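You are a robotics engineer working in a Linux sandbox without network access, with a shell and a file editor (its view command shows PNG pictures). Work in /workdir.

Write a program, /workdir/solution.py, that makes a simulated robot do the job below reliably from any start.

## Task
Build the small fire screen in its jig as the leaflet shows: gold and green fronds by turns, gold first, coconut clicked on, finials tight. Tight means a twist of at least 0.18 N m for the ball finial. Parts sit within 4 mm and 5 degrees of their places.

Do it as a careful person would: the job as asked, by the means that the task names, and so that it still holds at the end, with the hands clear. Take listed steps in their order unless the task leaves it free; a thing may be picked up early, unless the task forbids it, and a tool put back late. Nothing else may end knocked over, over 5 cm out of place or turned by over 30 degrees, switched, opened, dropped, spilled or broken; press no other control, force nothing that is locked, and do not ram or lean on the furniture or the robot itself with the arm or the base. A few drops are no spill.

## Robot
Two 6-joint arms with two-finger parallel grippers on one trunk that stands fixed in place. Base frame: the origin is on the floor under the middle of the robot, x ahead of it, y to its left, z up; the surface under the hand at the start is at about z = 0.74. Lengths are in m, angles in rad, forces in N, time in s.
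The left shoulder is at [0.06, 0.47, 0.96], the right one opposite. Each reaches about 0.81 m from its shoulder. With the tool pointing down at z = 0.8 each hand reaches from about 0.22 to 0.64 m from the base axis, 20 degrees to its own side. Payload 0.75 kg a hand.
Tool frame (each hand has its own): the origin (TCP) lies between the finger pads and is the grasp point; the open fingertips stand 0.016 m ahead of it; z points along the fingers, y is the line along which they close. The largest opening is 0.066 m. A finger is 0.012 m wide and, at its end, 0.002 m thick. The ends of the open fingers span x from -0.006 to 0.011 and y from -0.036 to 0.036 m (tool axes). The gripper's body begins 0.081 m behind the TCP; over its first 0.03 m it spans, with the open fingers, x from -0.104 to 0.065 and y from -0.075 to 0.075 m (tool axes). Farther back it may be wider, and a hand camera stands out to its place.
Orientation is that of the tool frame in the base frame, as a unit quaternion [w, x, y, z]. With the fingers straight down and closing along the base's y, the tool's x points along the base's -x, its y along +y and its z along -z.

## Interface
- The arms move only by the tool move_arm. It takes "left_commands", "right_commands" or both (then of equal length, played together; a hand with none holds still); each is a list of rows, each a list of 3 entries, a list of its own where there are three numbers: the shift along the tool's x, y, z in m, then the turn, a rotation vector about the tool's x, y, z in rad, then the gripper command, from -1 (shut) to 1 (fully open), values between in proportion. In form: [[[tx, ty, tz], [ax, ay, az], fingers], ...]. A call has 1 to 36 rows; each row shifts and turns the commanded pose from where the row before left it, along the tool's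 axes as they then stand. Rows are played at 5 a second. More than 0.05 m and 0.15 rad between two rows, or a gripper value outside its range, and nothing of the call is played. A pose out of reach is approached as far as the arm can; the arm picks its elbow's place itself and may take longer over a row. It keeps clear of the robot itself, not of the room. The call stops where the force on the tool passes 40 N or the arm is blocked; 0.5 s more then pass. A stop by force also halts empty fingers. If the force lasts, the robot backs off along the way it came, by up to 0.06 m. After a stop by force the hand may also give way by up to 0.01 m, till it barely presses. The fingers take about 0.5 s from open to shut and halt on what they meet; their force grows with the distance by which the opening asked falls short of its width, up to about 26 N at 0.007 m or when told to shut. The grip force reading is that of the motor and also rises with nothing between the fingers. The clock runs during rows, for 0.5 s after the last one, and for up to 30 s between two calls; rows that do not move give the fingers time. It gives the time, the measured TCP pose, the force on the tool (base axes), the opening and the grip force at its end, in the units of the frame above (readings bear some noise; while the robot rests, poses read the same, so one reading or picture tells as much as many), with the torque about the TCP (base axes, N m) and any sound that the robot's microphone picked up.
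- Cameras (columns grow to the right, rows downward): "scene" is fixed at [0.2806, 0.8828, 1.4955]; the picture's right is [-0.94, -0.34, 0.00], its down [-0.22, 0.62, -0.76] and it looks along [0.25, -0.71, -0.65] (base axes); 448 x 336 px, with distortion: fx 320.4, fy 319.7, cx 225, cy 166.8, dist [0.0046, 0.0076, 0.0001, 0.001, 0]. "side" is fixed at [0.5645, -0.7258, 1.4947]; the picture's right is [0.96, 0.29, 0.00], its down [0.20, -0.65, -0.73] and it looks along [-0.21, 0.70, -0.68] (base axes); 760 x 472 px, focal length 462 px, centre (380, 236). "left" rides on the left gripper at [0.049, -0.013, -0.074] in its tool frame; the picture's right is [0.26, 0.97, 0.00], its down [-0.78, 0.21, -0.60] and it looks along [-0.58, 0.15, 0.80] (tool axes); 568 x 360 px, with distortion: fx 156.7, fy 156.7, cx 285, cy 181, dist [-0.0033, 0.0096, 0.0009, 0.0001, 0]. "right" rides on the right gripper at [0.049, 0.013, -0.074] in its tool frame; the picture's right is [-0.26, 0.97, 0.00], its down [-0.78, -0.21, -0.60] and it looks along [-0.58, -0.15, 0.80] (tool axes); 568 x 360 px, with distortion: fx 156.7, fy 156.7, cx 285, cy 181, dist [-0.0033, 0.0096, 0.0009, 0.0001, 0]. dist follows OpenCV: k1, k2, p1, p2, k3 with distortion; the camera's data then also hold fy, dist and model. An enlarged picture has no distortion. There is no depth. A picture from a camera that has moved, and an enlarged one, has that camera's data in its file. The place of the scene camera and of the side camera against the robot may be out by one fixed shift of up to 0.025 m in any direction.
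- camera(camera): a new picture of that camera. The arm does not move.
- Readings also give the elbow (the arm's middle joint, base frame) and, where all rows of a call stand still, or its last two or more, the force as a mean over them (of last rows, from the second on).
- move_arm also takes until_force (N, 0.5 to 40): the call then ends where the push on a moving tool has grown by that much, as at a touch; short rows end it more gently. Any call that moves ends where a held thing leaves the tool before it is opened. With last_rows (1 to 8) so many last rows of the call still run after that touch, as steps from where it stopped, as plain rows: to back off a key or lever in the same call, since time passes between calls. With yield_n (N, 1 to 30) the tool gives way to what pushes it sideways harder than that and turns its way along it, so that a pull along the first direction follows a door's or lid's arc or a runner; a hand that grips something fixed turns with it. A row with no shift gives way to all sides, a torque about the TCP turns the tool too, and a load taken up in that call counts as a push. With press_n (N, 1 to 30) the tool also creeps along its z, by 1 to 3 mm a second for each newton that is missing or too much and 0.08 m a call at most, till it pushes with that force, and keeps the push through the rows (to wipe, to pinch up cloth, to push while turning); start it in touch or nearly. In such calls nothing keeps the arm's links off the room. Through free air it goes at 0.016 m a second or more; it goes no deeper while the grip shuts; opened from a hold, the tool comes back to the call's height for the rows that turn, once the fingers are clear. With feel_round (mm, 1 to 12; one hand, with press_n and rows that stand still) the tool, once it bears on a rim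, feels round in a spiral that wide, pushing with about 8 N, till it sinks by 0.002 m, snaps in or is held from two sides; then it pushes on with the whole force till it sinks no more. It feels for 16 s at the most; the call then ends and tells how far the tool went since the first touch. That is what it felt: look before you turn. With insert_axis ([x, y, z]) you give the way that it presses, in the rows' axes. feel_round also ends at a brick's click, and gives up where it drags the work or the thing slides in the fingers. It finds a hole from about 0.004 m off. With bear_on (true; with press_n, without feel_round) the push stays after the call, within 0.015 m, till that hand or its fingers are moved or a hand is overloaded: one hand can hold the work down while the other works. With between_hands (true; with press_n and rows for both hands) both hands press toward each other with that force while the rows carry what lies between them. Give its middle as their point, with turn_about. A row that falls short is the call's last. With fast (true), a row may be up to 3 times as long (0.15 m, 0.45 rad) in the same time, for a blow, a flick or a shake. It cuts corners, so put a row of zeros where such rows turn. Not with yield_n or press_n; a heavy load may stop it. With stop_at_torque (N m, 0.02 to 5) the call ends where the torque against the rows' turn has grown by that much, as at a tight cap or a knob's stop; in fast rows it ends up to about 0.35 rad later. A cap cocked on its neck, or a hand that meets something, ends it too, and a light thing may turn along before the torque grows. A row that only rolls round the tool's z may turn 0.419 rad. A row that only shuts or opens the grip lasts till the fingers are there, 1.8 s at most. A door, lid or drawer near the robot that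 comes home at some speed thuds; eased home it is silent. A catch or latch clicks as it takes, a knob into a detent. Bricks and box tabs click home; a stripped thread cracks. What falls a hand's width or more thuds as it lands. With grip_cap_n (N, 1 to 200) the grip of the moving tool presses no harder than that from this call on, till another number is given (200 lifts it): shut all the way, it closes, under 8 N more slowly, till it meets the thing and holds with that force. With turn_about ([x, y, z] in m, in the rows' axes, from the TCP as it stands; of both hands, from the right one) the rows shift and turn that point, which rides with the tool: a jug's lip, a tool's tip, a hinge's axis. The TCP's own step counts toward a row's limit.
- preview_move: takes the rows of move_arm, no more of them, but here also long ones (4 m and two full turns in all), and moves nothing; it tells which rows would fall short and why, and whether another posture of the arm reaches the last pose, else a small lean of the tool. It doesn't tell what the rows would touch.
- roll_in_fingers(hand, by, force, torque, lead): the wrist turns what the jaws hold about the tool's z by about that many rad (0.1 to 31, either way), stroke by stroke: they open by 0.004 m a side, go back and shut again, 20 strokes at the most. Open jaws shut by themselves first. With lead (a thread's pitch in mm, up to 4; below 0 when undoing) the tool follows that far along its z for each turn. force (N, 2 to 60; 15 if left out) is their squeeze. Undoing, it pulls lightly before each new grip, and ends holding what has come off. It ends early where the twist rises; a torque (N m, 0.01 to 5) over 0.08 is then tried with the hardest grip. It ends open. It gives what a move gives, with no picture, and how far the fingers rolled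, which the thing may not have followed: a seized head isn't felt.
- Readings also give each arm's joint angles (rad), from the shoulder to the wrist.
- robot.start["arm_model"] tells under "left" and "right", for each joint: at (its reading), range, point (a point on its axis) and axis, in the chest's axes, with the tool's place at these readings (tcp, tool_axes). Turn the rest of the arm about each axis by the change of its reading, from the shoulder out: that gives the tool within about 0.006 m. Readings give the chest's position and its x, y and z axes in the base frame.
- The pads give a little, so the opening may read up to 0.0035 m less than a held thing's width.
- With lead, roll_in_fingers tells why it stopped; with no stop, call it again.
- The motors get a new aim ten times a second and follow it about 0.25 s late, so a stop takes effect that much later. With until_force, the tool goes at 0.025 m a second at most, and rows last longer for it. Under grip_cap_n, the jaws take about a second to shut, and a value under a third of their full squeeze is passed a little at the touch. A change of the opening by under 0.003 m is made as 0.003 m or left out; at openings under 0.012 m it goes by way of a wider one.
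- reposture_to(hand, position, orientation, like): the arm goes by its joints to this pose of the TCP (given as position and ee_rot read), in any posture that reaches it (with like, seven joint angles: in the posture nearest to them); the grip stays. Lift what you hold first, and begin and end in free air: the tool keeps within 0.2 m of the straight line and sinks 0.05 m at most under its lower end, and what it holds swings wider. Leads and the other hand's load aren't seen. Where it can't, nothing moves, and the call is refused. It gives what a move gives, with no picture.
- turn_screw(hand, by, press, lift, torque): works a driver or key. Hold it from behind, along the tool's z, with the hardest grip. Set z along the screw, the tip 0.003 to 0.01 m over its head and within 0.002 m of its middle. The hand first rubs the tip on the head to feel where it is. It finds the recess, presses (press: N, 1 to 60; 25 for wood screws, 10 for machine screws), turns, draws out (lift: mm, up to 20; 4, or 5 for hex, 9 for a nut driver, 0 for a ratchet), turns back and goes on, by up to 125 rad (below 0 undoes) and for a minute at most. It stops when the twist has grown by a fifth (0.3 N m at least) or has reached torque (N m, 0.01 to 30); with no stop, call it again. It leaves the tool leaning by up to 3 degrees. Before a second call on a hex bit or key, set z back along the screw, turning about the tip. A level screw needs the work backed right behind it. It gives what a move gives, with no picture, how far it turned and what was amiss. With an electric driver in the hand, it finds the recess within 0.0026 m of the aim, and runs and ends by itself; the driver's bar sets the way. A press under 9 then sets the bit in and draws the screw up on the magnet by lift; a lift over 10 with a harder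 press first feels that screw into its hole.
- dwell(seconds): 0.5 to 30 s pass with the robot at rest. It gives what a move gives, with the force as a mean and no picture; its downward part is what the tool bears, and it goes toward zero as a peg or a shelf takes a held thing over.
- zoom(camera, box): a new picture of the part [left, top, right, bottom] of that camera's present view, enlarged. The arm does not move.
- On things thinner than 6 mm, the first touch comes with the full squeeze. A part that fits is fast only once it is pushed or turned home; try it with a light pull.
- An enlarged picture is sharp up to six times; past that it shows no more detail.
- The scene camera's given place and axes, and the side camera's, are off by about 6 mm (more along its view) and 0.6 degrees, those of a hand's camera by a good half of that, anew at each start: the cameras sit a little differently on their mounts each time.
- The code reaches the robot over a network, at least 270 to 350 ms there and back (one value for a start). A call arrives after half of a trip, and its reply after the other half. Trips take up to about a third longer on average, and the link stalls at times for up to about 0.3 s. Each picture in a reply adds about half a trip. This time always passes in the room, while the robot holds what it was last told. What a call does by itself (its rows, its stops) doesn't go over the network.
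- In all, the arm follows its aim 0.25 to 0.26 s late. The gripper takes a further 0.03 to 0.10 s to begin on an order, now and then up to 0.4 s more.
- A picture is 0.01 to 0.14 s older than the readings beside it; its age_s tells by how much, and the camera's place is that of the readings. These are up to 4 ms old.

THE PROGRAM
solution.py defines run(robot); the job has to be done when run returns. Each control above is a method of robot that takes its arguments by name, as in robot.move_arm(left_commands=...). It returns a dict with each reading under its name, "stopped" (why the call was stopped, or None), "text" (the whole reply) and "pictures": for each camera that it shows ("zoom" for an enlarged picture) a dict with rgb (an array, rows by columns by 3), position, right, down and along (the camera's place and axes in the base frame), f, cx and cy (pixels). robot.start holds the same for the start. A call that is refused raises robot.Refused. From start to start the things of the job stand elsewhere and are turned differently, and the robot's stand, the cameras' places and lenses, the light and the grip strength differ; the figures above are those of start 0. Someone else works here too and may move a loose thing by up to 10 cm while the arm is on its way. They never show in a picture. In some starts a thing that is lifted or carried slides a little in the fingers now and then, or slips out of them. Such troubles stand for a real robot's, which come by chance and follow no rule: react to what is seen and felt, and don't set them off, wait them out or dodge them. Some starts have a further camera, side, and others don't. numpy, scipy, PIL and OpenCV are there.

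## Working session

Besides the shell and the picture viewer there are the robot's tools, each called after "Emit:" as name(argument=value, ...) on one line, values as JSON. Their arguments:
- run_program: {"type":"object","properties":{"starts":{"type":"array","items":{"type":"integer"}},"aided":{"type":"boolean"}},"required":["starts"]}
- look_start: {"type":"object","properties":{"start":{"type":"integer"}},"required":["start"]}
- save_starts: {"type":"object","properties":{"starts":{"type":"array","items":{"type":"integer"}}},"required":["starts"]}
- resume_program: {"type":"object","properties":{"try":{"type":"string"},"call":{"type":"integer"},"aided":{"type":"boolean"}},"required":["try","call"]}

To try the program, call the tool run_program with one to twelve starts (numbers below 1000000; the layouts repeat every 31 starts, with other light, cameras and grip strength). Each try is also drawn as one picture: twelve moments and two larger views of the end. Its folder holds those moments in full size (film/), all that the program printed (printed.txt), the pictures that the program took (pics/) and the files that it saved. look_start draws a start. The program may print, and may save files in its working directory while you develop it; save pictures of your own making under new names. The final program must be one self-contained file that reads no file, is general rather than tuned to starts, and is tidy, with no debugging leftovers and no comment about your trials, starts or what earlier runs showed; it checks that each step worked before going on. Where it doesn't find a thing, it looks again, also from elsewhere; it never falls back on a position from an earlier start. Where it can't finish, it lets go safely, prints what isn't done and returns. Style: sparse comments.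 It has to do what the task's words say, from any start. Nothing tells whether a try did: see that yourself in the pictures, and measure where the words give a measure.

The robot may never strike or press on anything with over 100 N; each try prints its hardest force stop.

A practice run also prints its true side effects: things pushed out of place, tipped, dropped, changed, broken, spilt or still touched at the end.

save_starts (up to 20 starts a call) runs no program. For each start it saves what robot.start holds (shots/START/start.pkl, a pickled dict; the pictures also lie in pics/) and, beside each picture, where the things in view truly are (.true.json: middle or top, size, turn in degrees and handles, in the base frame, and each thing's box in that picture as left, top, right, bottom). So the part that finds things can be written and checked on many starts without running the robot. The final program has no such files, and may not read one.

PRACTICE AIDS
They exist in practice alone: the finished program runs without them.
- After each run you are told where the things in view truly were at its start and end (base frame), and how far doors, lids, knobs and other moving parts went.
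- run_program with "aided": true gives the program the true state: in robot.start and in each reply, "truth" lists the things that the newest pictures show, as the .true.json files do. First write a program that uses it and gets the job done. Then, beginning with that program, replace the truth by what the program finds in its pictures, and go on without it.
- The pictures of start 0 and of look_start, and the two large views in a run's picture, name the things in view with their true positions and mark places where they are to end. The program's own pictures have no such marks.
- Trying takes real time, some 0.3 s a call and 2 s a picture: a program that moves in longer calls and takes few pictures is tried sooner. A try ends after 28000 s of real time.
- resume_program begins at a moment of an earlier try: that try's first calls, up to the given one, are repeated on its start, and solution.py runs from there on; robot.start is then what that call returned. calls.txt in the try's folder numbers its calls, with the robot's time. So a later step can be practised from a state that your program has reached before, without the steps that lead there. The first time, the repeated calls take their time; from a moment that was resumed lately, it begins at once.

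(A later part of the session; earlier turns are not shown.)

```bash
cd /workdir; wc -l src/*.py; ls dev | head -80
```

```text
   297 src/a_geom.py
   152 src/b_models.py
   202 src/c_view.py
   145 src/d_fit.py
   179 src/e_arm.py
   303 src/f_scene.py
   437 src/g_plan.py
   190 src/h_kit.py
   120 src/i_motion.py
   183 src/j_sight.py
   305 src/k_fitting.py
   275 src/l_job.py
  2788 total
__pycache__
all.sh
ap.py
ba.py
cal.pkl
cfg.py
cfg_full.py
cl.py
col.pkl
dbg.py
dry
e1.py
e2.py
e3.py
ed.py
ex.py
fe.py
ff.py
fit.txt
fl.py
fr.pkl
fs.py
fx.pkl
gw.py
h1.py
h2.py
h3.py
h4.py
hv.py
hx.pkl
kin
lib.py
m56.npy
main.py
mc.py
ms.py
obs.pkl
off.pkl
p1.py
p2.py
p3.py
p4.py
p5.py
pl.py
px.py
q1.py
q2.py
q3.py
rec.py
rp.py
s1.py
s2.py
s3.py
s4.py
s5.py
src_015
src_016
t.py
t1.py
t10.py
t11.py
t12.py
t13.py
t2.py
t3.py
t4.py
t5.py
t6.py
t7.py
t8.py
t9.py
tk.py
tr.py
w1.py
```

```bash
cd /workdir; cat src/l_job.py
```

```text
# ---------------------------------------------------------------- the job

ATTEMPTS = 18
ELBOW_ROOM = Shape([rod(OTHER, 170, 0, 300)])


class Job:
    def __init__(self, robot):
        self.scene = Scene()
        self.arms = [Arm(self.scene.belief, name, robot.start) for name in ('left', 'right')]
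        stock(self.scene)
        self.seats, self.planner = leaflet(self.scene.jig), Planner(self.scene, self.arms)
        self.motion = Motion(robot, self.planner)
        self.sight, self.jig_clear = Sight(robot, self.scene, self.motion), False

    def holder(self, part):
        return next((arm for arm in self.arms if arm.held is part), None)

    def seat(self, name):
        return next(seat for seat in self.seats if seat.name == name)

    def loose(self, name=None):
        fitted = [seat.part for seat in self.seats]
        return [b for b in self.scene.bodies if isinstance(b, Part) and b not in fitted and name in (None, b.name)]

    def coming(self, seats):
        """The solids that will fill these seats."""
        shapes = {b.name: b.shape for b in self.scene.bodies}
        return [(shapes[seat.name], seat.pose(), 0) for seat in seats if not seat.part]

    def require(self, part, *arguments):
        part.found = self.sight.check(part, *arguments)
        if not part.found:
            raise Trouble(f'the {part.name} is not where it was expected')

    def reach_for(self, part, leg):
        arm, motion, G, planned = leg.arm, self.motion, leg.grip.pose, part.pose
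        opening = self.planner.opening(part, planned @ G, leg.grip.width)
        motion.travel(arm, planned @ G @ shift(z=-BACK_OFF), leg.q_from[4], opening)
        self.require(part, (1.5, 1.5))
        T = part.pose @ G
        distance, angle = apart(planned @ G, T)
        if distance > 6 * MM or angle > 8 * DEG:
            raise Trouble(f'the {part.name} has moved')
        motion.glide(arm, [T @ shift(z=-0.75 * BACK_OFF), T @ shift(z=-3 * MM), T])
        if apart(arm.tool.pose, T)[0] > 6 * MM + 2 * self.planner.daring:
            self.back_out(part, leg, f'the hand is blocked at the {part.name}')
        motion.home_in(arm, lambda: T)

    def back_out(self, part, leg, reason):
        self.motion.glide(leg.arm, [leg.arm.tool.pose @ shift(z=-BACK_OFF)])
        part.shunned.append(leg.grip.pose)
        raise Trouble(reason)

    def take(self, part, leg, lifting):
        arm, motion, grip = leg.arm, self.motion, leg.grip
        other, host, place = self.arms[1 - self.arms.index(arm)], part.parent, part.local
        handed = other.held is part
        if not handed:
            motion.park(other)
        self.reach_for(part, leg)
        gentle = part.cocks and isinstance(host, Body) and lifting and grip.width > 0.02
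        motion.set_fingers(arm, 0, 8 if gentle else FULL_GRIP)
        note('grip', part.name, round(arm.width * 1e3, 1), round(grip.width * 1e3, 1))  #dev
        if not -4.5 * MM < arm.width - grip.width < 2.5 * MM:
            motion.set_fingers(arm, opening_for(max(arm.width, grip.width)))
            self.back_out(part, leg, f'the fingers missed the {part.name}')
        part.attach(arm.tool, doubt(1, 1, grip.pose))
        if handed:
            self.let_go(other, part)
        arm.held, arm.grip = part, grip
        if lifting and not handed:
            self.lift(part, leg, host, place)
        if gentle:
            motion.set_fingers(arm, 0)
        motion.park(other)

    def lift(self, part, leg, host, place):
        """Draws a part clear of its host, and puts it back if it does not come free."""
        arm, T, hosts = leg.arm, leg.arm.tool.pose, [host] * isinstance(host, Body)
        start = pose(rz(yaw_of(part.pose)), part.pose[:3, 3]) if hosts and part.cocks else part.pose
        part.last_rest = (host, place) if hosts else None
        for way in (leg.way_out, shift(z=6 * MM) @ leg.way_out[-1:]):
            self.motion.glide(arm, way @ start @ inv(part.local), 0.005 if hosts else 0.008, push=2 * len(hosts))
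            part.found = self.sight.check(part, (3, 2), 2, hosts)
            if host in self.sight.doubted:
                break
            if not part.found:
                raise Trouble(f'the {part.name} is not seen in the fingers')
            if gap(as_solids(hosts), apply(part.pose, part.shape.corners)[None], 0, 0.01)[0] > 3 * MM:
                return
        self.motion.glide(arm, [T], 0.005)
        part.put(host, place, doubt(1, 0.7))
        part.shunned.append(leg.grip.pose)
        self.let_go(arm, part)
        raise Trouble(f'the {part.name} sticks to the {host.name}')

    def let_go(self, arm, part):
        arm.held = None
        self.motion.set_fingers(arm, self.planner.opening(part, arm.tool.pose, arm.grip.width))
        self.motion.glide(arm, [arm.tool.pose @ shift(z=-BACK_OFF)])

    def lay_down(self, part, leg):
        arm, motion = leg.arm, self.motion
        motion.travel(arm, leg.way_in[-1] @ leg.target @ inv(part.local), leg.q_to[4])
        self.require(part, (1.5, 1))
        T = leg.target @ inv(part.local)
        motion.glide(arm, [shift(z=8 * MM) @ T, shift(z=-MM) @ T], 0.005)
        part.attach(self.scene.ground, doubt(4, 3, shift(*part.balance)))
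        part.laying_cost += 3
        self.let_go(arm, part)
        self.require(part, (2, 2))

    def carry(self, part, seat, legs):
        begun = seat is not None and seat.bears(part)
        for leg in legs:
            if leg.arm.held is not part:
                self.take(part, leg, not begun)
            if leg.kind == 'lay down':
                return self.lay_down(part, leg)
            if leg.kind == 'hand over':
                self.motion.travel(leg.arm, leg.target @ inv(part.local), leg.q_to[4])
            if leg.kind == 'fit':
                FITTINGS.get(seat.name, Fitting)(self, seat, leg).run(begun)
                seat.part = part

    def regain(self, part):
        """Looks for a part in the fingers or on its last host, then anywhere."""
        last = part.middle
        if part.parent is self.scene.ground and part.last_rest:
            part.put(*part.last_rest, doubt(1, 1))
        if self.holder(part) or isinstance(part.parent, Body):
            self.motion.park(*self.arms)
            part.found = True
            part.found = part.known and self.sight.check(part, (3, 2), 3)
        if not part.found and self.holder(part):
            raise Trouble(f'the {part.name} is not seen in the fingers')
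        if not part.found and part.parent in self.sight.doubted:
            raise Trouble(f'the {part.parent.name} has been shifted')
        if not part.found:
            self.sight.hunt(part, np.append(last[:2], TABLE_Z))

    def review(self):
        """Looks again at the racks and fitted parts that a picture has cast doubt on."""
        for body in [b for b in self.scene.bodies if b in self.sight.doubted]:
            seat = next((s for s in self.seats if s.part is body), None)
            self.motion.park(*self.arms)
            note('review', body.name)  #dev
            if not isinstance(body, Part):
                self.sight.relocate(body)
            elif not self.sight.check(body, (2, 2), 3):
                body.found = False
            if seat and not (body.found and seat.fits(body.pose)):
                seat.part = None
        self.sight.doubted.clear()

    def dare_more(self):
        self.planner.daring = min(self.planner.daring + MM, 3 * MM)

    def set_aside(self, part, coming):
        legs = self.planner.aside(part, coming)
        if not legs:
            self.dare_more()
            raise Trouble(f'no grip moves the {part.name} aside')
        self.carry(part, None, legs)

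    def clear_jig(self):
        """Lays the trunk aside if feet and rail would cover it."""
        seat, coming = self.seats[3], self.coming(self.seats[:3])
        trunk = next(b for b in self.scene.bodies if b.name == seat.name)
        if not trunk.known:
            self.regain(trunk)
        clear = 0 if self.holder(trunk) else gap(coming, apply(trunk.pose, trunk.dots)[None], 0, 0.06)[0]
        self.jig_clear = clear > 0.05 or clear > 8 * MM and self.planner.legs(trunk, seat, coming)[0] < 14
        if not self.jig_clear:
            self.set_aside(trunk, coming)

    def unblock(self, part, seat):
        """Moves a loose neighbour that keeps the hands from a part."""
        def distance(other):
            return norm((other.middle - part.middle)[:2])
        near = [b for b in self.loose() if b is not part and b.known and b.laying_cost < np.inf and distance(b) < 0.17]
        near.sort(key=distance)
        for k, other in enumerate(near[:4]):
            if self.planner.legs(part, seat, going=near[:k + 1])[1]:
                self.planner.daring = 0.0
                return self.set_aside(other, [(ELBOW_ROOM, shift(*part.middle[:2], TABLE_Z), 0), *self.coming(self.seats)])

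    def fill(self, seat):
        """Plans and carries out the way of the part that is easiest to bring to a seat."""
        parts = self.loose(seat.name)
        for arm in self.arms:
            if arm.held and arm.held not in parts:
                self.set_aside(arm.held, self.coming(self.seats))
        parts = [b for b in parts if self.holder(b)] or [b for b in parts if seat.bears(b)] or parts
        for part in parts:
            if not part.known:
                self.regain(part)
        _, legs, part = min([(*self.planner.legs(part, seat), part) for part in parts], key=lambda plan: plan[0])
        if not legs and self.planner.daring > 1.5 * MM and not self.holder(part):
            self.unblock(part, seat)
        if not legs or legs[-1].kind == 'keep':
            self.dare_more()
        if not legs:
            raise Trouble(f'no grip brings the {seat.name} to its place')
        self.carry(part, seat, legs)

    def next_seat(self):
        return next((seat for seat in self.seats if not seat.part), None)

    def step(self, seat):
        if self.sight.doubted:
            self.review()
        elif not self.jig_clear:
            self.clear_jig()
        else:
            self.fill(seat)
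            if not self.next_seat():
                self.motion.park(*self.arms)
                self.sight.inspect([s.part for s in self.seats])
                self.review()

    def build(self):
        self.sight.survey()
        checkpoint('survey')  #dev
        self.assemble()

    def assemble(self):
        attempts = Counter()
        while seat := self.next_seat():
            stage = seat, self.jig_clear
            attempts[stage] += 1
            if attempts[stage] == 1:
                self.planner.daring = 0.0
            try:
                self.step(seat)
            except Trouble as trouble:
                note('TROUBLE', trouble)  #dev
                print(trouble)
                attempts[stage] += trouble.setback
            checkpoint(seat.name if seat.part else '')  #dev
            if attempts[stage] >= ATTEMPTS and not seat.part:
                raise Trouble(f'giving up on the {seat.name}')

    def put_away(self, arm):
        """Lays down what a hand holds; if no good spot is found, it is lowered till it touches."""
        part = arm.held
        part.laying_cost, part.found = 0, True
        with suppress(Trouble):
            self.set_aside(part, [])
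        if arm.held:
            height = apply(part.pose, part.shape.corners)[:, 2].min() - TABLE_Z
            with suppress(Trouble):
                self.motion.glide(arm, [shift(z=-height) @ arm.tool.pose], 0.005, until_force=12)
            part.attach(self.scene.ground, 0)
            self.let_go(arm, part)

    def wind_up(self):
        for arm in self.arms:
            with suppress(Trouble):
                if arm.held:
                    self.put_away(arm)
            with suppress(Trouble):
                self.motion.park(arm)
        missing = [seat.name for seat in self.seats if not seat.part]
        print('Not done: ' + ', '.join(missing) if missing else 'The fire screen is built.')


def run(robot):
    job = Job(robot)
    try:
        job.build()
    except Trouble as trouble:
        print(trouble)
    job.wind_up()
```

```bash
cd /workdir; cat src/i_motion.py
```

```text
# ---------------------------------------------------------------- moving

def aim(place, heading, pitch, roll=0):
    return pose(rz(heading * DEG) @ ry(np.pi - pitch * DEG) @ rz(roll * DEG), place)


def lookouts(side):
    """Tool poses from which a hand's camera covers its half of the table; the last one is where it rests."""
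    return [aim((0.30, 0.20 * side, 1.15), -20 * side, 20), aim((0.50, 0.30 * side, 1.15), -20 * side, 20, 140 * side),
            aim((0.46, 0.56 * side, 1.12), -60 * side, 25), aim((0.36, 0.55 * side, 1.15), 0, 15),
            aim((0.24, 0.36 * side, 1.10), -45 * side, 45)]


def apart(A, B):
    """Distance and angle between two poses."""
    D = inv(A) @ B
    return norm(D[:3, 3]), norm(rotvec(D))


class Motion:
    def __init__(self, robot, planner):
        self.robot, self.planner, self.arms, self.heard = robot, planner, planner.arms, ''

    def call(self, control, **arguments):
        try:
            reply = control(**arguments)
        except self.robot.Refused as refusal:
            raise Trouble(f'a move was refused: {refusal}')
        for arm in self.arms:
            arm.read(reply)
            if arm.held and arm.width < max(1.5 * MM, arm.grip.width - 0.018):
                arm.held.attach(self.planner.scene.ground, 0)
                arm.held.found, arm.held, reply['stopped'] = False, None, f'the {arm.held.name} slipped out'
        self.heard += reply['text']
        return reply

    def play(self, paths, opening=None, **options):
        """Plays joint paths of one or both arms; the fingers go to the opening halfway through."""
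        count = max(map(len, paths.values()))
        for first in range(0, count, 36):
            steps = range(first, min(first + 36, count))
            rows = {arm.name + '_commands': arm.rows([path[min(k, len(path) - 1)] for k in steps],
                                                     [arm.opening if opening is None or k < count // 2 else opening for k in steps])
                    for arm, path in paths.items()}
            reply = self.call(self.robot.move_arm, **rows, **options)
            if reply['stopped']:
                for arm in paths:
                    arm.push = np.zeros(6)
                    arm.settle(1)
                if options and 'torque' in reply['stopped']:
                    break
                raise Trouble(f'a move was stopped: {reply["stopped"]}')
        track(paths, reply)  #dev
        return reply

    def sweep(self, goals, trust=0.5):
        """Takes both arms straight to these joint angles, high above the table."""
        self.play({arm: paced([arm.q, q], 0.04) for arm, q in zip(self.arms, goals)})
        for arm in self.arms:
            arm.settle(trust)

    def travel(self, arm, T, bend=1, opening=None):
        goal, path = arm.solve(T, np.sign(bend)), []
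        if leeway(goal) < -0.02:
            raise Trouble(f'the {arm.name} arm does not reach')
        corners = self.planner.route(arm, goal, max(arm.width, opening or 0))
        for a, b in zip(corners, corners[1:]):
            if a[4] * b[4] > 0:
                path += paced([a, b], 0.03 if arm.held else 0.04)
                continue
            if path:
                self.play({arm: path})
            M, path = arm_links(b)[2], [b]
            self.call(self.robot.reposture_to, hand=arm.name, position=(M[:3, 3] + arm.shoulder).tolist(),
                      orientation=np.roll(Rotation.from_matrix(M[:3, :3]).as_quat(), 1).tolist(),
                      like=np.insert(b * arm.signs, 2, 0).tolist())
            arm.settle(1)
        self.play({arm: path}, opening)
        note('travel', arm.name, len(corners), len(path), miss(arm.tool.pose, T), arm.q)  #dev
        arm.settle(0.35)

    def line(self, arm, poses, pace):
        steps, last = [], arm.tool.pose
        for T in poses:
            distance, angle = apart(last, T)
            count = int(max(distance / pace, angle / min(0.11, 10 * pace))) + 1
            steps += [blend(last, T, (k + 1) / count) for k in range(count)]
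            last = T
        path = arm.solve(np.array(steps))
        if leeway(path).min() < -0.06 or np.abs(np.diff([arm.q, *path], axis=0)).max() > 0.8:
            raise Trouble(f'the {arm.name} arm cannot follow a straight line')
        return [*path, path[-1]]

    def glide(self, arm, poses, pace=0.012, push=0.0, **options):
        """Moves the tool along straight lines through these poses, pushing upward by so many newtons."""
        path = self.line(arm, poses, pace)
        arm.push[5] = push
        reply = self.play({arm: path}, **options)
        arm.push[5] = 0
        note('  glide', push, miss(arm.tool.pose, poses[-1]), np.array(reply[arm.name + '_wrist_force']), np.array(reply[arm.name + '_wrist_torque']), sounds(reply))  #dev
        return reply

    def home_in(self, arm, goal, point=np.zeros(3)):
        """Brings a point that rides on the free tool close to where it is with the tool at goal()."""
        for _ in range(3):
            T = goal()
            if norm(apply(arm.tool.pose, point) - apply(T, point)) < 1.8 * MM and apart(arm.tool.pose, T)[1] < 1.5 * DEG:
                return
            self.glide(arm, [T])
            arm.settle(0.5)

    def set_fingers(self, arm, opening, force=FULL_GRIP):
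        row, arm.opening = [[0, 0, 0], [0, 0, 0], float(2 * min(opening, WIDE_OPEN) / WIDE_OPEN - 1)], opening
        return self.call(self.robot.move_arm, grip_cap_n=force, **{arm.name + '_commands': [row, row]})

    def park(self, *arms):
        for arm in arms:
            T = lookouts(arm.side)[-1]
            if np.abs(arm.q - arm.solve(T, 1)).max() > 0.15:
                self.travel(arm, T, opening=None if arm.held else WIDE_OPEN)
```

```bash
cd /workdir; cat src/h_kit.py
```

```text
# ---------------------------------------------------------------- the kit

FROND_KINDS = 'drooping', 'arching', 'rising', 'upright'
SPINDLE_Y, TRUNK_TOP, SPINDLE_TOP, HUB = 29.9, 98.7, 170.4, 8.0


def at(x=0.0, y=0.0, z=0.0, R=np.eye(3)):
    return pose(R, np.array([x, y, z]) * MM)


def about(*azimuths):
    return [a + half for a in azimuths for half in (0, 180)]


def foot_holds():
    pin = [Hold(at(z=70), 12.8, AROUND, (2, 10)), Hold(at(z=83), 12.8, AROUND, (2, 10), 0.4)]
    return [*pin, Hold(at(z=38), 23.8, AROUND, (8,), 0.5), *[Hold(at(x, 0, 26), 7.6, (0, 180), (9,), 1) for x in (-30, 30)]]


def rail_holds(low, high):
    """Round the bar, the more aslant the shallower so as to miss the channel, or across bar and channel."""
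    slants = [(4, (2,)), (12, (2, 7)), (24, (7, 10)), (30, (9, 11)), (36, (11, 12.5))]
    holds = []
    for y in range(-60, 61, 15):
        holds += [Hold(at(0, y, 12.1, rx(90 * DEG)), 21.8, about(90 - a, 90 + a), depths, a / 24) for a, depths in slants]
        holds.append(Hold(at(0, y, (low + high) / 2, rx(90 * DEG)), high - low, (0, 180), (6,), 5))
    return holds


def trunk_holds():
    flats = about(0, 15, 75, 90, 105, 165)
    stations = [(0, 8, 2, 22.5), (1.3, 20, 11, 22.2), (7.6, 40, 21, 21.2), (16.6, 60, 28, 20.4), (27.2, 80, 23, 19.4)]
    stem = [Hold(at(0, y, z, rx(-lean * DEG)), width, AROUND, (4, 11), max(40 - z, 0) / 20) for y, z, lean, width in stations]
    return [*stem, Hold(at(z=-16), 10.2, flats, (11,), 2), *[Hold(at(0, SPINDLE_Y, z), 7.2, flats, (10,), 2) for z in (108, 125)]]


def frond_holds(kind, side):
    """Round the hub, on its faces or the blade's; a frond that lies flat also aslant or by the blade's edges."""
    stations, slants = spline(FROND_RIBS[kind], 9), np.array([0, 18, -18, 36, -36]) * DEG
    rib = stations[:, :3] * (1, side, 1)
    holds = [Hold(at(z=HUB - 1.2), 20.8, about(*range(50, 131, 10)), (10,))]
    holds += [Hold(at(z=HUB / 2, R=rx(np.pi / 2 + a)), HUB * np.cos(a) + 20.8 * np.sin(abs(a)), (0, 180), (8, 13), 2 + 25 * abs(a), a == 0)
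              for a in slants]
    for k in range(1, 7):
        along = unit(rib[k + 1] - rib[k - 1])
        across = unit(cross(EX, along))
        frame = at(*rib[k], np.column_stack([across, cross(along, across), along]))
        if k < 6:
            holds.append(Hold(frame, 5, (0, 180), (6,), 4 + 0.6 * k))
        holds += [Hold(frame @ pose(ry(a)), 2 * stations[k, 3] / np.cos(a) + 14 * np.tan(abs(a)) + 3, (90, 270), (11.5, 14),
                       20 + 15 * abs(a) + 2 * abs(k - 3), False) for a in slants]
    return holds


def upright_holds():
    return [Hold(at(z=z), 21.6, AROUND, (2,), abs(z - 110) / 200) for z in (50, 90, 130, 180)]


def panel_holds():
    return [Hold(at(x, 0, 198.4), 4.8, (0, 180), (0, 7), abs(x) / 100) for x in (-140, -30, -20, -10, 0, 10, 20, 30, 140)]


class Seat:
    """A place in the screen: what goes there, on which hosts, and how far it slides down to get there."""
    most_visits, strictness = 3, (1, 1)

    def __init__(self, name, hosts, offset, symmetry, depth):
        self.name, self.hosts, self.offset, self.depth, self.part = name, hosts, offset, depth * MM, None
        self.spins, self.visits = pose(rz(np.arange(symmetry) * 2 * np.pi / symmetry)), 0

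    def pose(self, height=0.0):
        ends = [(host.part.pose if host.part else host.pose()) @ self.offset @ shift(z=height) for host in self.hosts]
        if len(ends) == 1:
            return ends[0]
        left, right = (M[:3, 3] for M in ends)
        y = unit(left - right)
        x = unit(cross(y, EZ))
        return pose(np.column_stack([x, y, cross(x, y)]), (left + right) / 2)

    def targets(self):
        return self.pose() @ self.spins

    def approach(self):
        """Moves of the seated part to the poses by which it comes, the nearest first."""
        return np.array([shift(-8 * MM * (len(self.hosts) - 1), 0, self.depth + 10 * MM)])

    def way(self):
        """All moves of the seated part that the hand must be able to make."""
        return np.concatenate([upward(self.depth + 3 * MM), self.approach()])

    def resumed(self, part):
        """Targets and way for a part that is partway in."""
        return self.pose() @ pose(rz([yaw_of(inv(self.pose()) @ part.pose)])), self.way()

    def misfit(self, M):
        """Height of a pose above the seat, its distance from the seat's axis, and its turn."""
        D = inv(self.pose()) @ M
        turn = tilt_of(D) if len(self.spins) > 2 else norm(rotvec(D @ self.spins)).min()
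        return D[2, 3], norm(D[:2, 3] * self.strictness), turn

    def fits(self, M, within=None):
        """Whether a pose is in line with the seat and no higher above it than within, or than pictures can tell."""
        (height, aside, turn), droops = self.misfit(M), 'frond' in self.name
        return height < (within or (3.5 + 2 * droops) * MM) and aside < 3.5 * MM and turn < (11 + 5 * droops) * DEG

    def bears(self, part):
        """Whether a part has been left partway in, and is better pushed on than drawn out."""
        return part.known and isinstance(part.parent, Body) and self.visits < self.most_visits and self.fits(part.pose, self.depth + MM)


class CoconutSeat(Seat):
    most_visits, strictness = np.inf, (0.4, 0.4)


class PanelSeat(Seat):
    most_visits, strictness = np.inf, (0.4, 0.8)

    def resumed(self, part):
        return part.pose[None], upward(4 * MM)

    def targets(self):
        """The panel may lean toward the robot where the arm would not reach otherwise."""
        return np.concatenate([self.pose() @ pose(rx(-lean * DEG)) @ self.spins for lean in range(10)])

    def approach(self):
        """The panel slides in between the left upright and the tree, and then turns into line."""
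        pivot = apply(self.pose(), 0.04 * EX)
        turns = [shift(z=self.depth + lift * MM) @ turn_about(yaw * DEG * EZ, pivot) for yaw, lift in ((7, 9), (20, 35))]
        return np.array(turns + [pose(p=rz(20 * DEG) @ EY * d) @ turns[-1] for d in (0.05, 0.12, 0.2, 0.31)])


class FinialSeat(Seat):
    most_visits, strictness = np.inf, (0.6, 0.6)

    def way(self):
        strokes = [turn_about(a * DEG * EZ, self.pose()[:3, 3]) for a in (18, 36, 18, 0, -18, -36)]
        return np.concatenate([super().way(), strokes])


def stock(scene):
    """Adds fixtures and parts to the scene, the racked ones in their places on the racks."""
    def fixture(name, lofts):
        scene.bodies.append(Body(scene.belief, name, Shape(lofts)))
        return scene.bodies[-1]

    def part(name, lofts, weight, holds, rack=None, place=None, sunk=0, stands=False):
        new = Part(scene.belief, name, Shape(lofts), weight, holds, stands)
        if rack:
            new.put(rack, place, doubt(0.4, 0.3))
            new.found, new.sunk = True, sunk * MM
        scene.bodies.append(new)

    rack = fixture('rail rack', rail_rack_shape())
    scene.jig = fixture('jig', jig_shape())
    part('socketed rail', socketed_rail_shape(), 4.2, rail_holds(1.2, 43.1), rack, at(45, 0, 35), 33)
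    part('plain rail', plain_rail_shape(), 3.1, rail_holds(-11, 23), rack, at(-45, 0, 35), 33)
    for colour, side, lofts in (('green', -1, green_rack_shape()), ('gold', 1, gold_rack_shape())):
        rack = fixture(colour + ' rack', lofts)
        for kind, (x, z) in enumerate(FROND_POSTS):
            place = at(x, 0, z + 0.4, rx(-side * 2.5 * DEG))
            part(f'{FROND_KINDS[kind]} {colour} frond', frond_shape(kind, side), 0.2, frond_holds(kind, side), rack, place, 13)
    rack = fixture('foot rack', foot_rack_shape())
    for x, y in UPRIGHT_PEGS:
        part('upright', upright_shape(), 2.0, upright_holds(), rack, at(x, y, 18), 22, stands=True)
    part('panel', panel_shape(), 5.8, panel_holds(), fixture('panel rack', panel_rack_shape()), at(z=18), 37)
    fixture('easel', easel_shape())
    part('trunk', trunk_shape(), 1.4, trunk_holds())
    for _ in range(2):
        part('foot', foot_shape(), 2.4, foot_holds())
    for _ in range(2):
        part('finial', finial_shape(), 0.4, [Hold(at(z=27.6), 26.6, AROUND, (4,))], stands=True)
    part('coconut', coconut_shape(), 0.2, [Hold(at(z=15), 22, AROUND, (6, 11))], stands=True)


def leaflet(jig):
    """The seats in the order of assembly."""
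    base = Seat('jig', [], None, 1, 0)
    base.part = jig
    feet = [Seat('foot', [base], at(0, y, 8.6), 2, 22) for y in (160, -160)]
    rail = Seat('socketed rail', feet, at(z=44.2), 1, 50)
    trunk = Seat('trunk', [rail], at(-42.1, -88, 28.8), 1, 27)
    names = [f'{kind} {colour} frond' for kind in FROND_KINDS for colour in ('gold', 'green')]
    *heights, crown = TRUNK_TOP + HUB * np.arange(9)
    fronds = [Seat(name, [trunk], at(0, SPINDLE_Y, z), 1, SPINDLE_TOP - z) for name, z in zip(names, heights)]
    coconut = CoconutSeat('coconut', [trunk], at(0, SPINDLE_Y, crown), 18, SPINDLE_TOP - crown)
    uprights = [Seat('upright', [foot], at(z=68.4), 18, 26) for foot in feet]
    panel = PanelSeat('panel', [rail], at(z=22.4, R=rz(90 * DEG)), 2, 20)
    top = Seat('plain rail', uprights, at(z=201.4), 2, 34)
    finials = [FinialSeat('finial', [upright], at(z=227.5), 18, 8) for upright in uprights]
    return [*feet, rail, trunk, *fronds, coconut, *uprights, panel, top, *finials]
```

```bash
cd /workdir; cat src/j_sight.py
```

```text
# ---------------------------------------------------------------- looking

class Sight:
    """Takes pictures and keeps the scene in step with them."""

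    def __init__(self, robot, scene, motion):
        self.robot, self.scene, self.motion, self.arms = robot, scene, motion, motion.arms
        self.lenses, self.hands, self.doubted = {}, {arm.name: arm for arm in self.arms}, set()
        for name, picture in robot.start['pictures'].items():
            slot = None if name in self.hands else scene.belief.add(camera_pose(picture), doubt(0.6, 14))
            self.lenses[name] = View(picture, name, Frame(scene.belief, None, slot), [])

    def frame(self, camera):
        return self.hands[camera].camera if camera in self.hands else self.lenses[camera].frame

    def robot_solids(self):
        return [solid for arm in self.arms for solid in arm.solids]

    def picture(self, camera, X=None):
        """A picture, enlarged to frame the points X if they are given."""
        lens, frame = self.lenses[camera], self.frame(camera)
        uv = np.array([(0, 0), lens.size]) if X is None else np.clip(lens.project(apply(inv(frame.pose), X)), 0, lens.size)
        half = np.clip((np.ptp(uv, axis=0) / lens.size).max() / 2, 1 / 12, 1 / 2) * lens.size
        middle = np.clip((uv.min(0) + uv.max(0)) / 2, half, lens.size - half)
        reply = self.robot.zoom(camera=camera, box=[int(round(v)) for v in (*(middle - half), *(middle + half))])
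        view = View(reply['pictures']['zoom'], camera, frame, self.robot_solids())
        view.cast = lens.cast
        for arm in self.arms:
            arm.pictured = True
        return view

    def visible(self, camera, body):
        """The share of a body that nothing else hides from a camera."""
        lens, C, X = self.lenses[camera], self.frame(camera).pose, apply(body.pose, body.dots)
        others = as_solids([b for b in self.scene.known() if b is not body] + self.robot_solids())
        clear = first_hits(others, C[:3, 3], unit(X - C[:3, 3]))[0] > norm(X - C[:3, 3])
        return np.mean(clear & lens.inside(lens.project(apply(inv(C), X))))

    def best_cameras(self, body):
        """The cameras that see a body, each next one adding the most to those before it."""
        gains, known, order = {}, 0.03 * np.eye(3), []
        for camera, lens in self.lenses.items():
            share, line = self.visible(camera, body), body.middle - self.frame(camera).pose[:3, 3]
            if share > 0.15:
                gains[camera] = share ** 2 * (np.eye(3) - np.outer(unit(line), unit(line))) / (1 + 400 * norm(line) / lens.f)
        while gains:
            order.append(max(gains, key=lambda c: np.linalg.det(known + gains[c])))
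            known = known + gains.pop(order[-1])
        return order

    def close_ups(self, cameras, X, margin):
        X = (X[:, None] + margin * np.concatenate([np.eye(3), -np.eye(3)])).reshape(-1, 3)
        return [self.picture(camera, X) for camera in cameras]

    def check(self, part, slack, count=2, hosts=(), around=(), starts=(np.eye(4),)):
        """Measures a part anew, which may have shifted by slack (degrees, mm); false if it is not seen there."""
        scene, bodies, cameras, views = self.scene, [part], self.best_cameras(part), []
        X = np.concatenate([apply(M, part.dots) for M in (part.pose, *around)])
        if isinstance(part.parent, Body):
            hosts = [*hosts, part.parent]
        elif not hosts:
            fixtures = [b for b in scene.known() if not isinstance(b, Part)]
            hosts = sorted(fixtures, key=lambda b: norm(b.middle - part.middle))[:2]
        for host in hosts:
            while isinstance(host, Body) and host not in bodies:
                host.loosen(host.wobble)
                bodies, host = bodies + [host], host.parent
        bodies += [f for arm in self.arms for f in arm.fingers if norm(arm.tool.pose[:3, 3] - part.middle) < 0.2]
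        state, trials, arm = scene.belief.state(), [], next((arm for arm in self.arms if arm.held is part), None)

        def attempt(start, *widths):
            scene.belief.restore(state)
            scene.belief.values[part.slot] = start @ part.local
            for k in widths:
                part.loosen(k ** 2 * doubt(*slack, shift(*part.balance)))
                matches = scene.fit(views, bodies, 24 * k)
            show(scene, views, part, matches, state)  #dev
            share, length = matches[part]
            trials.append((share * (length > 80), scene.belief.state(), matches))
            return trials[-1][0] > 0.7

        views += self.close_ups(cameras[:count], X, 0.015)
        if not max(attempt(start, 1) for start in starts):
            views += self.close_ups(cameras[count:], X, 0.03)
            trials.clear()
            pivots = [turn_about(a * DEG * EY, 8 * MM * EZ) for a in ((0, 15, -15, 35, -35, 60, -60) if arm else (0,))]
            any(attempt(*start) for start in [(np.eye(4), 1)] + [(pivot, 4, 1) for pivot in pivots])
        share, outcome, matches = max(trials, key=lambda trial: trial[0])
        scene.belief.restore(outcome if share > 0.55 else state)
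        self.cast_doubt({b: m for b, m in matches.items() if b is not part})
        return share > 0.55

    def cast_doubt(self, matches):
        self.doubted |= {b for b, (share, length) in matches.items()
                         if isinstance(b, Body) and b.name not in ('jig', 'easel') and share < 0.42 and length > 300}

    def inspect(self, parts):
        """Looks over the whole of what is built."""
        X = np.concatenate([apply(part.pose, part.dots) for part in parts])
        for part in parts:
            part.loosen(9 * part.wobble)
        matches = self.scene.fit(self.close_ups(self.lenses, X, 0.02), [self.scene.jig, *parts])
        note('inspect', [round(float(m[0]), 2) for m in matches.values()])  #dev
        self.cast_doubt(matches)

    def tour(self):
        """Pictures of the whole table from the hands' lookouts and the fixed cameras."""
        views = []
        for poses in zip(*[lookouts(arm.side) for arm in self.arms]):
            self.motion.sweep([arm.solve(T, 1) for arm, T in zip(self.arms, poses)])
            views += [self.picture(camera) for camera in self.hands]
        return views + [self.picture(camera) for camera in self.lenses if camera not in self.hands]

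    def search(self, body, clues):
        """Looks closely at the places where the clues suggest that a loose thing lies."""
        scene, body.found = self.scene, False
        for M, _ in scene.guesses(body, clues):
            body.put(scene.ground, M, 0)
            views = self.close_ups(self.best_cameras(body)[:3], body.middle[None], body.shape.reach + 0.03)
            if views:
                scene.find(body, scene.clues(views), 0.65, 150, [M])
            if body.found:
                for c in clues:
                    c.add(as_solids([body]))
                return

    def areas(self, spots, radius):
        """Enlarged pictures of these stretches of the table, from each camera that faces them."""
        return [view for spot in spots for camera, lens in self.lenses.items()
                if lens.inside(lens.project(apply(inv(self.frame(camera).pose), spot)))
                for view in self.close_ups([camera], spot + radius * np.array([EX, EY, -EX, -EY]), 0.03)]

    def relocate(self, rack):
        """Finds a rack that may have been shifted."""
        state, rack.found = self.scene.belief.state(), False
        self.search(rack, self.scene.clues(self.areas([np.append(rack.middle[:2], TABLE_Z)], 0.26)))
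        if not rack.found:
            self.scene.belief.restore(state)
        rack.found = True

    def hunt(self, part, last):
        """Seeks a lost part near its last place, then all over the table, then from other sides."""
        scene = self.scene
        table = apply(scene.jig.pose, [(x, y, 0) for x in (-0.17, 0.07) for y in (-0.5, -0.25, 0, 0.25, 0.5)])
        part.found = False
        for stage in range(0 if in_workspace(last) else 1, 4):
            for arm in self.arms:
                if stage < 2 or arm.held:
                    self.motion.park(arm)
                else:
                    self.motion.travel(arm, lookouts(arm.side)[stage - 2])
            self.search(part, scene.clues(self.areas(table if stage else [last], max(0.14, part.shape.reach + 0.05))))
            if part.found:
                return
        raise Lost(f'the {part.name} cannot be found')

    def survey(self):
        """Calibrates cameras and arms, and finds everything on the table."""
        scene = self.scene
        self.motion.sweep([arm.q - (0, 0.25, 0, 0, 0, 0) for arm in self.arms], 1)
        views = self.tour()
        for camera, lens in self.lenses.items():
            own = [view for view in views if view.camera == camera]
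            lens.cast = colour_cast(np.concatenate([table_pixels(view) for view in own]))
            for view in own:
                view.cast = lens.cast
            for view in own[:3] if camera in self.hands else ():
                scene.fit([view], [f for f in view.robot if f.parent is view.frame.parent and f.shape in FINGERS])
        fixtures = [b for b in scene.bodies if not isinstance(b, Part)]
        scene.register(views, fixtures[:2])
        clues = scene.clues(views)
        for body in fixtures:
            if not body.found:
                scene.find(body, clues, 0.35 if body.name == 'easel' else 0.55, 500)
        state = scene.belief.state()
        matches = scene.fit(views, scene.known(), shrink=0.1)
        scene.belief.restore(state)
        note('survey', {b.name: round(float(m[0]), 2) for b, m in matches.items()})  #dev
        for body, (share, _) in matches.items():
            body.found = share > 0.3
        for part in scene.bodies:
            if isinstance(part, Part) and not part.known:
                self.search(part, clues)
```

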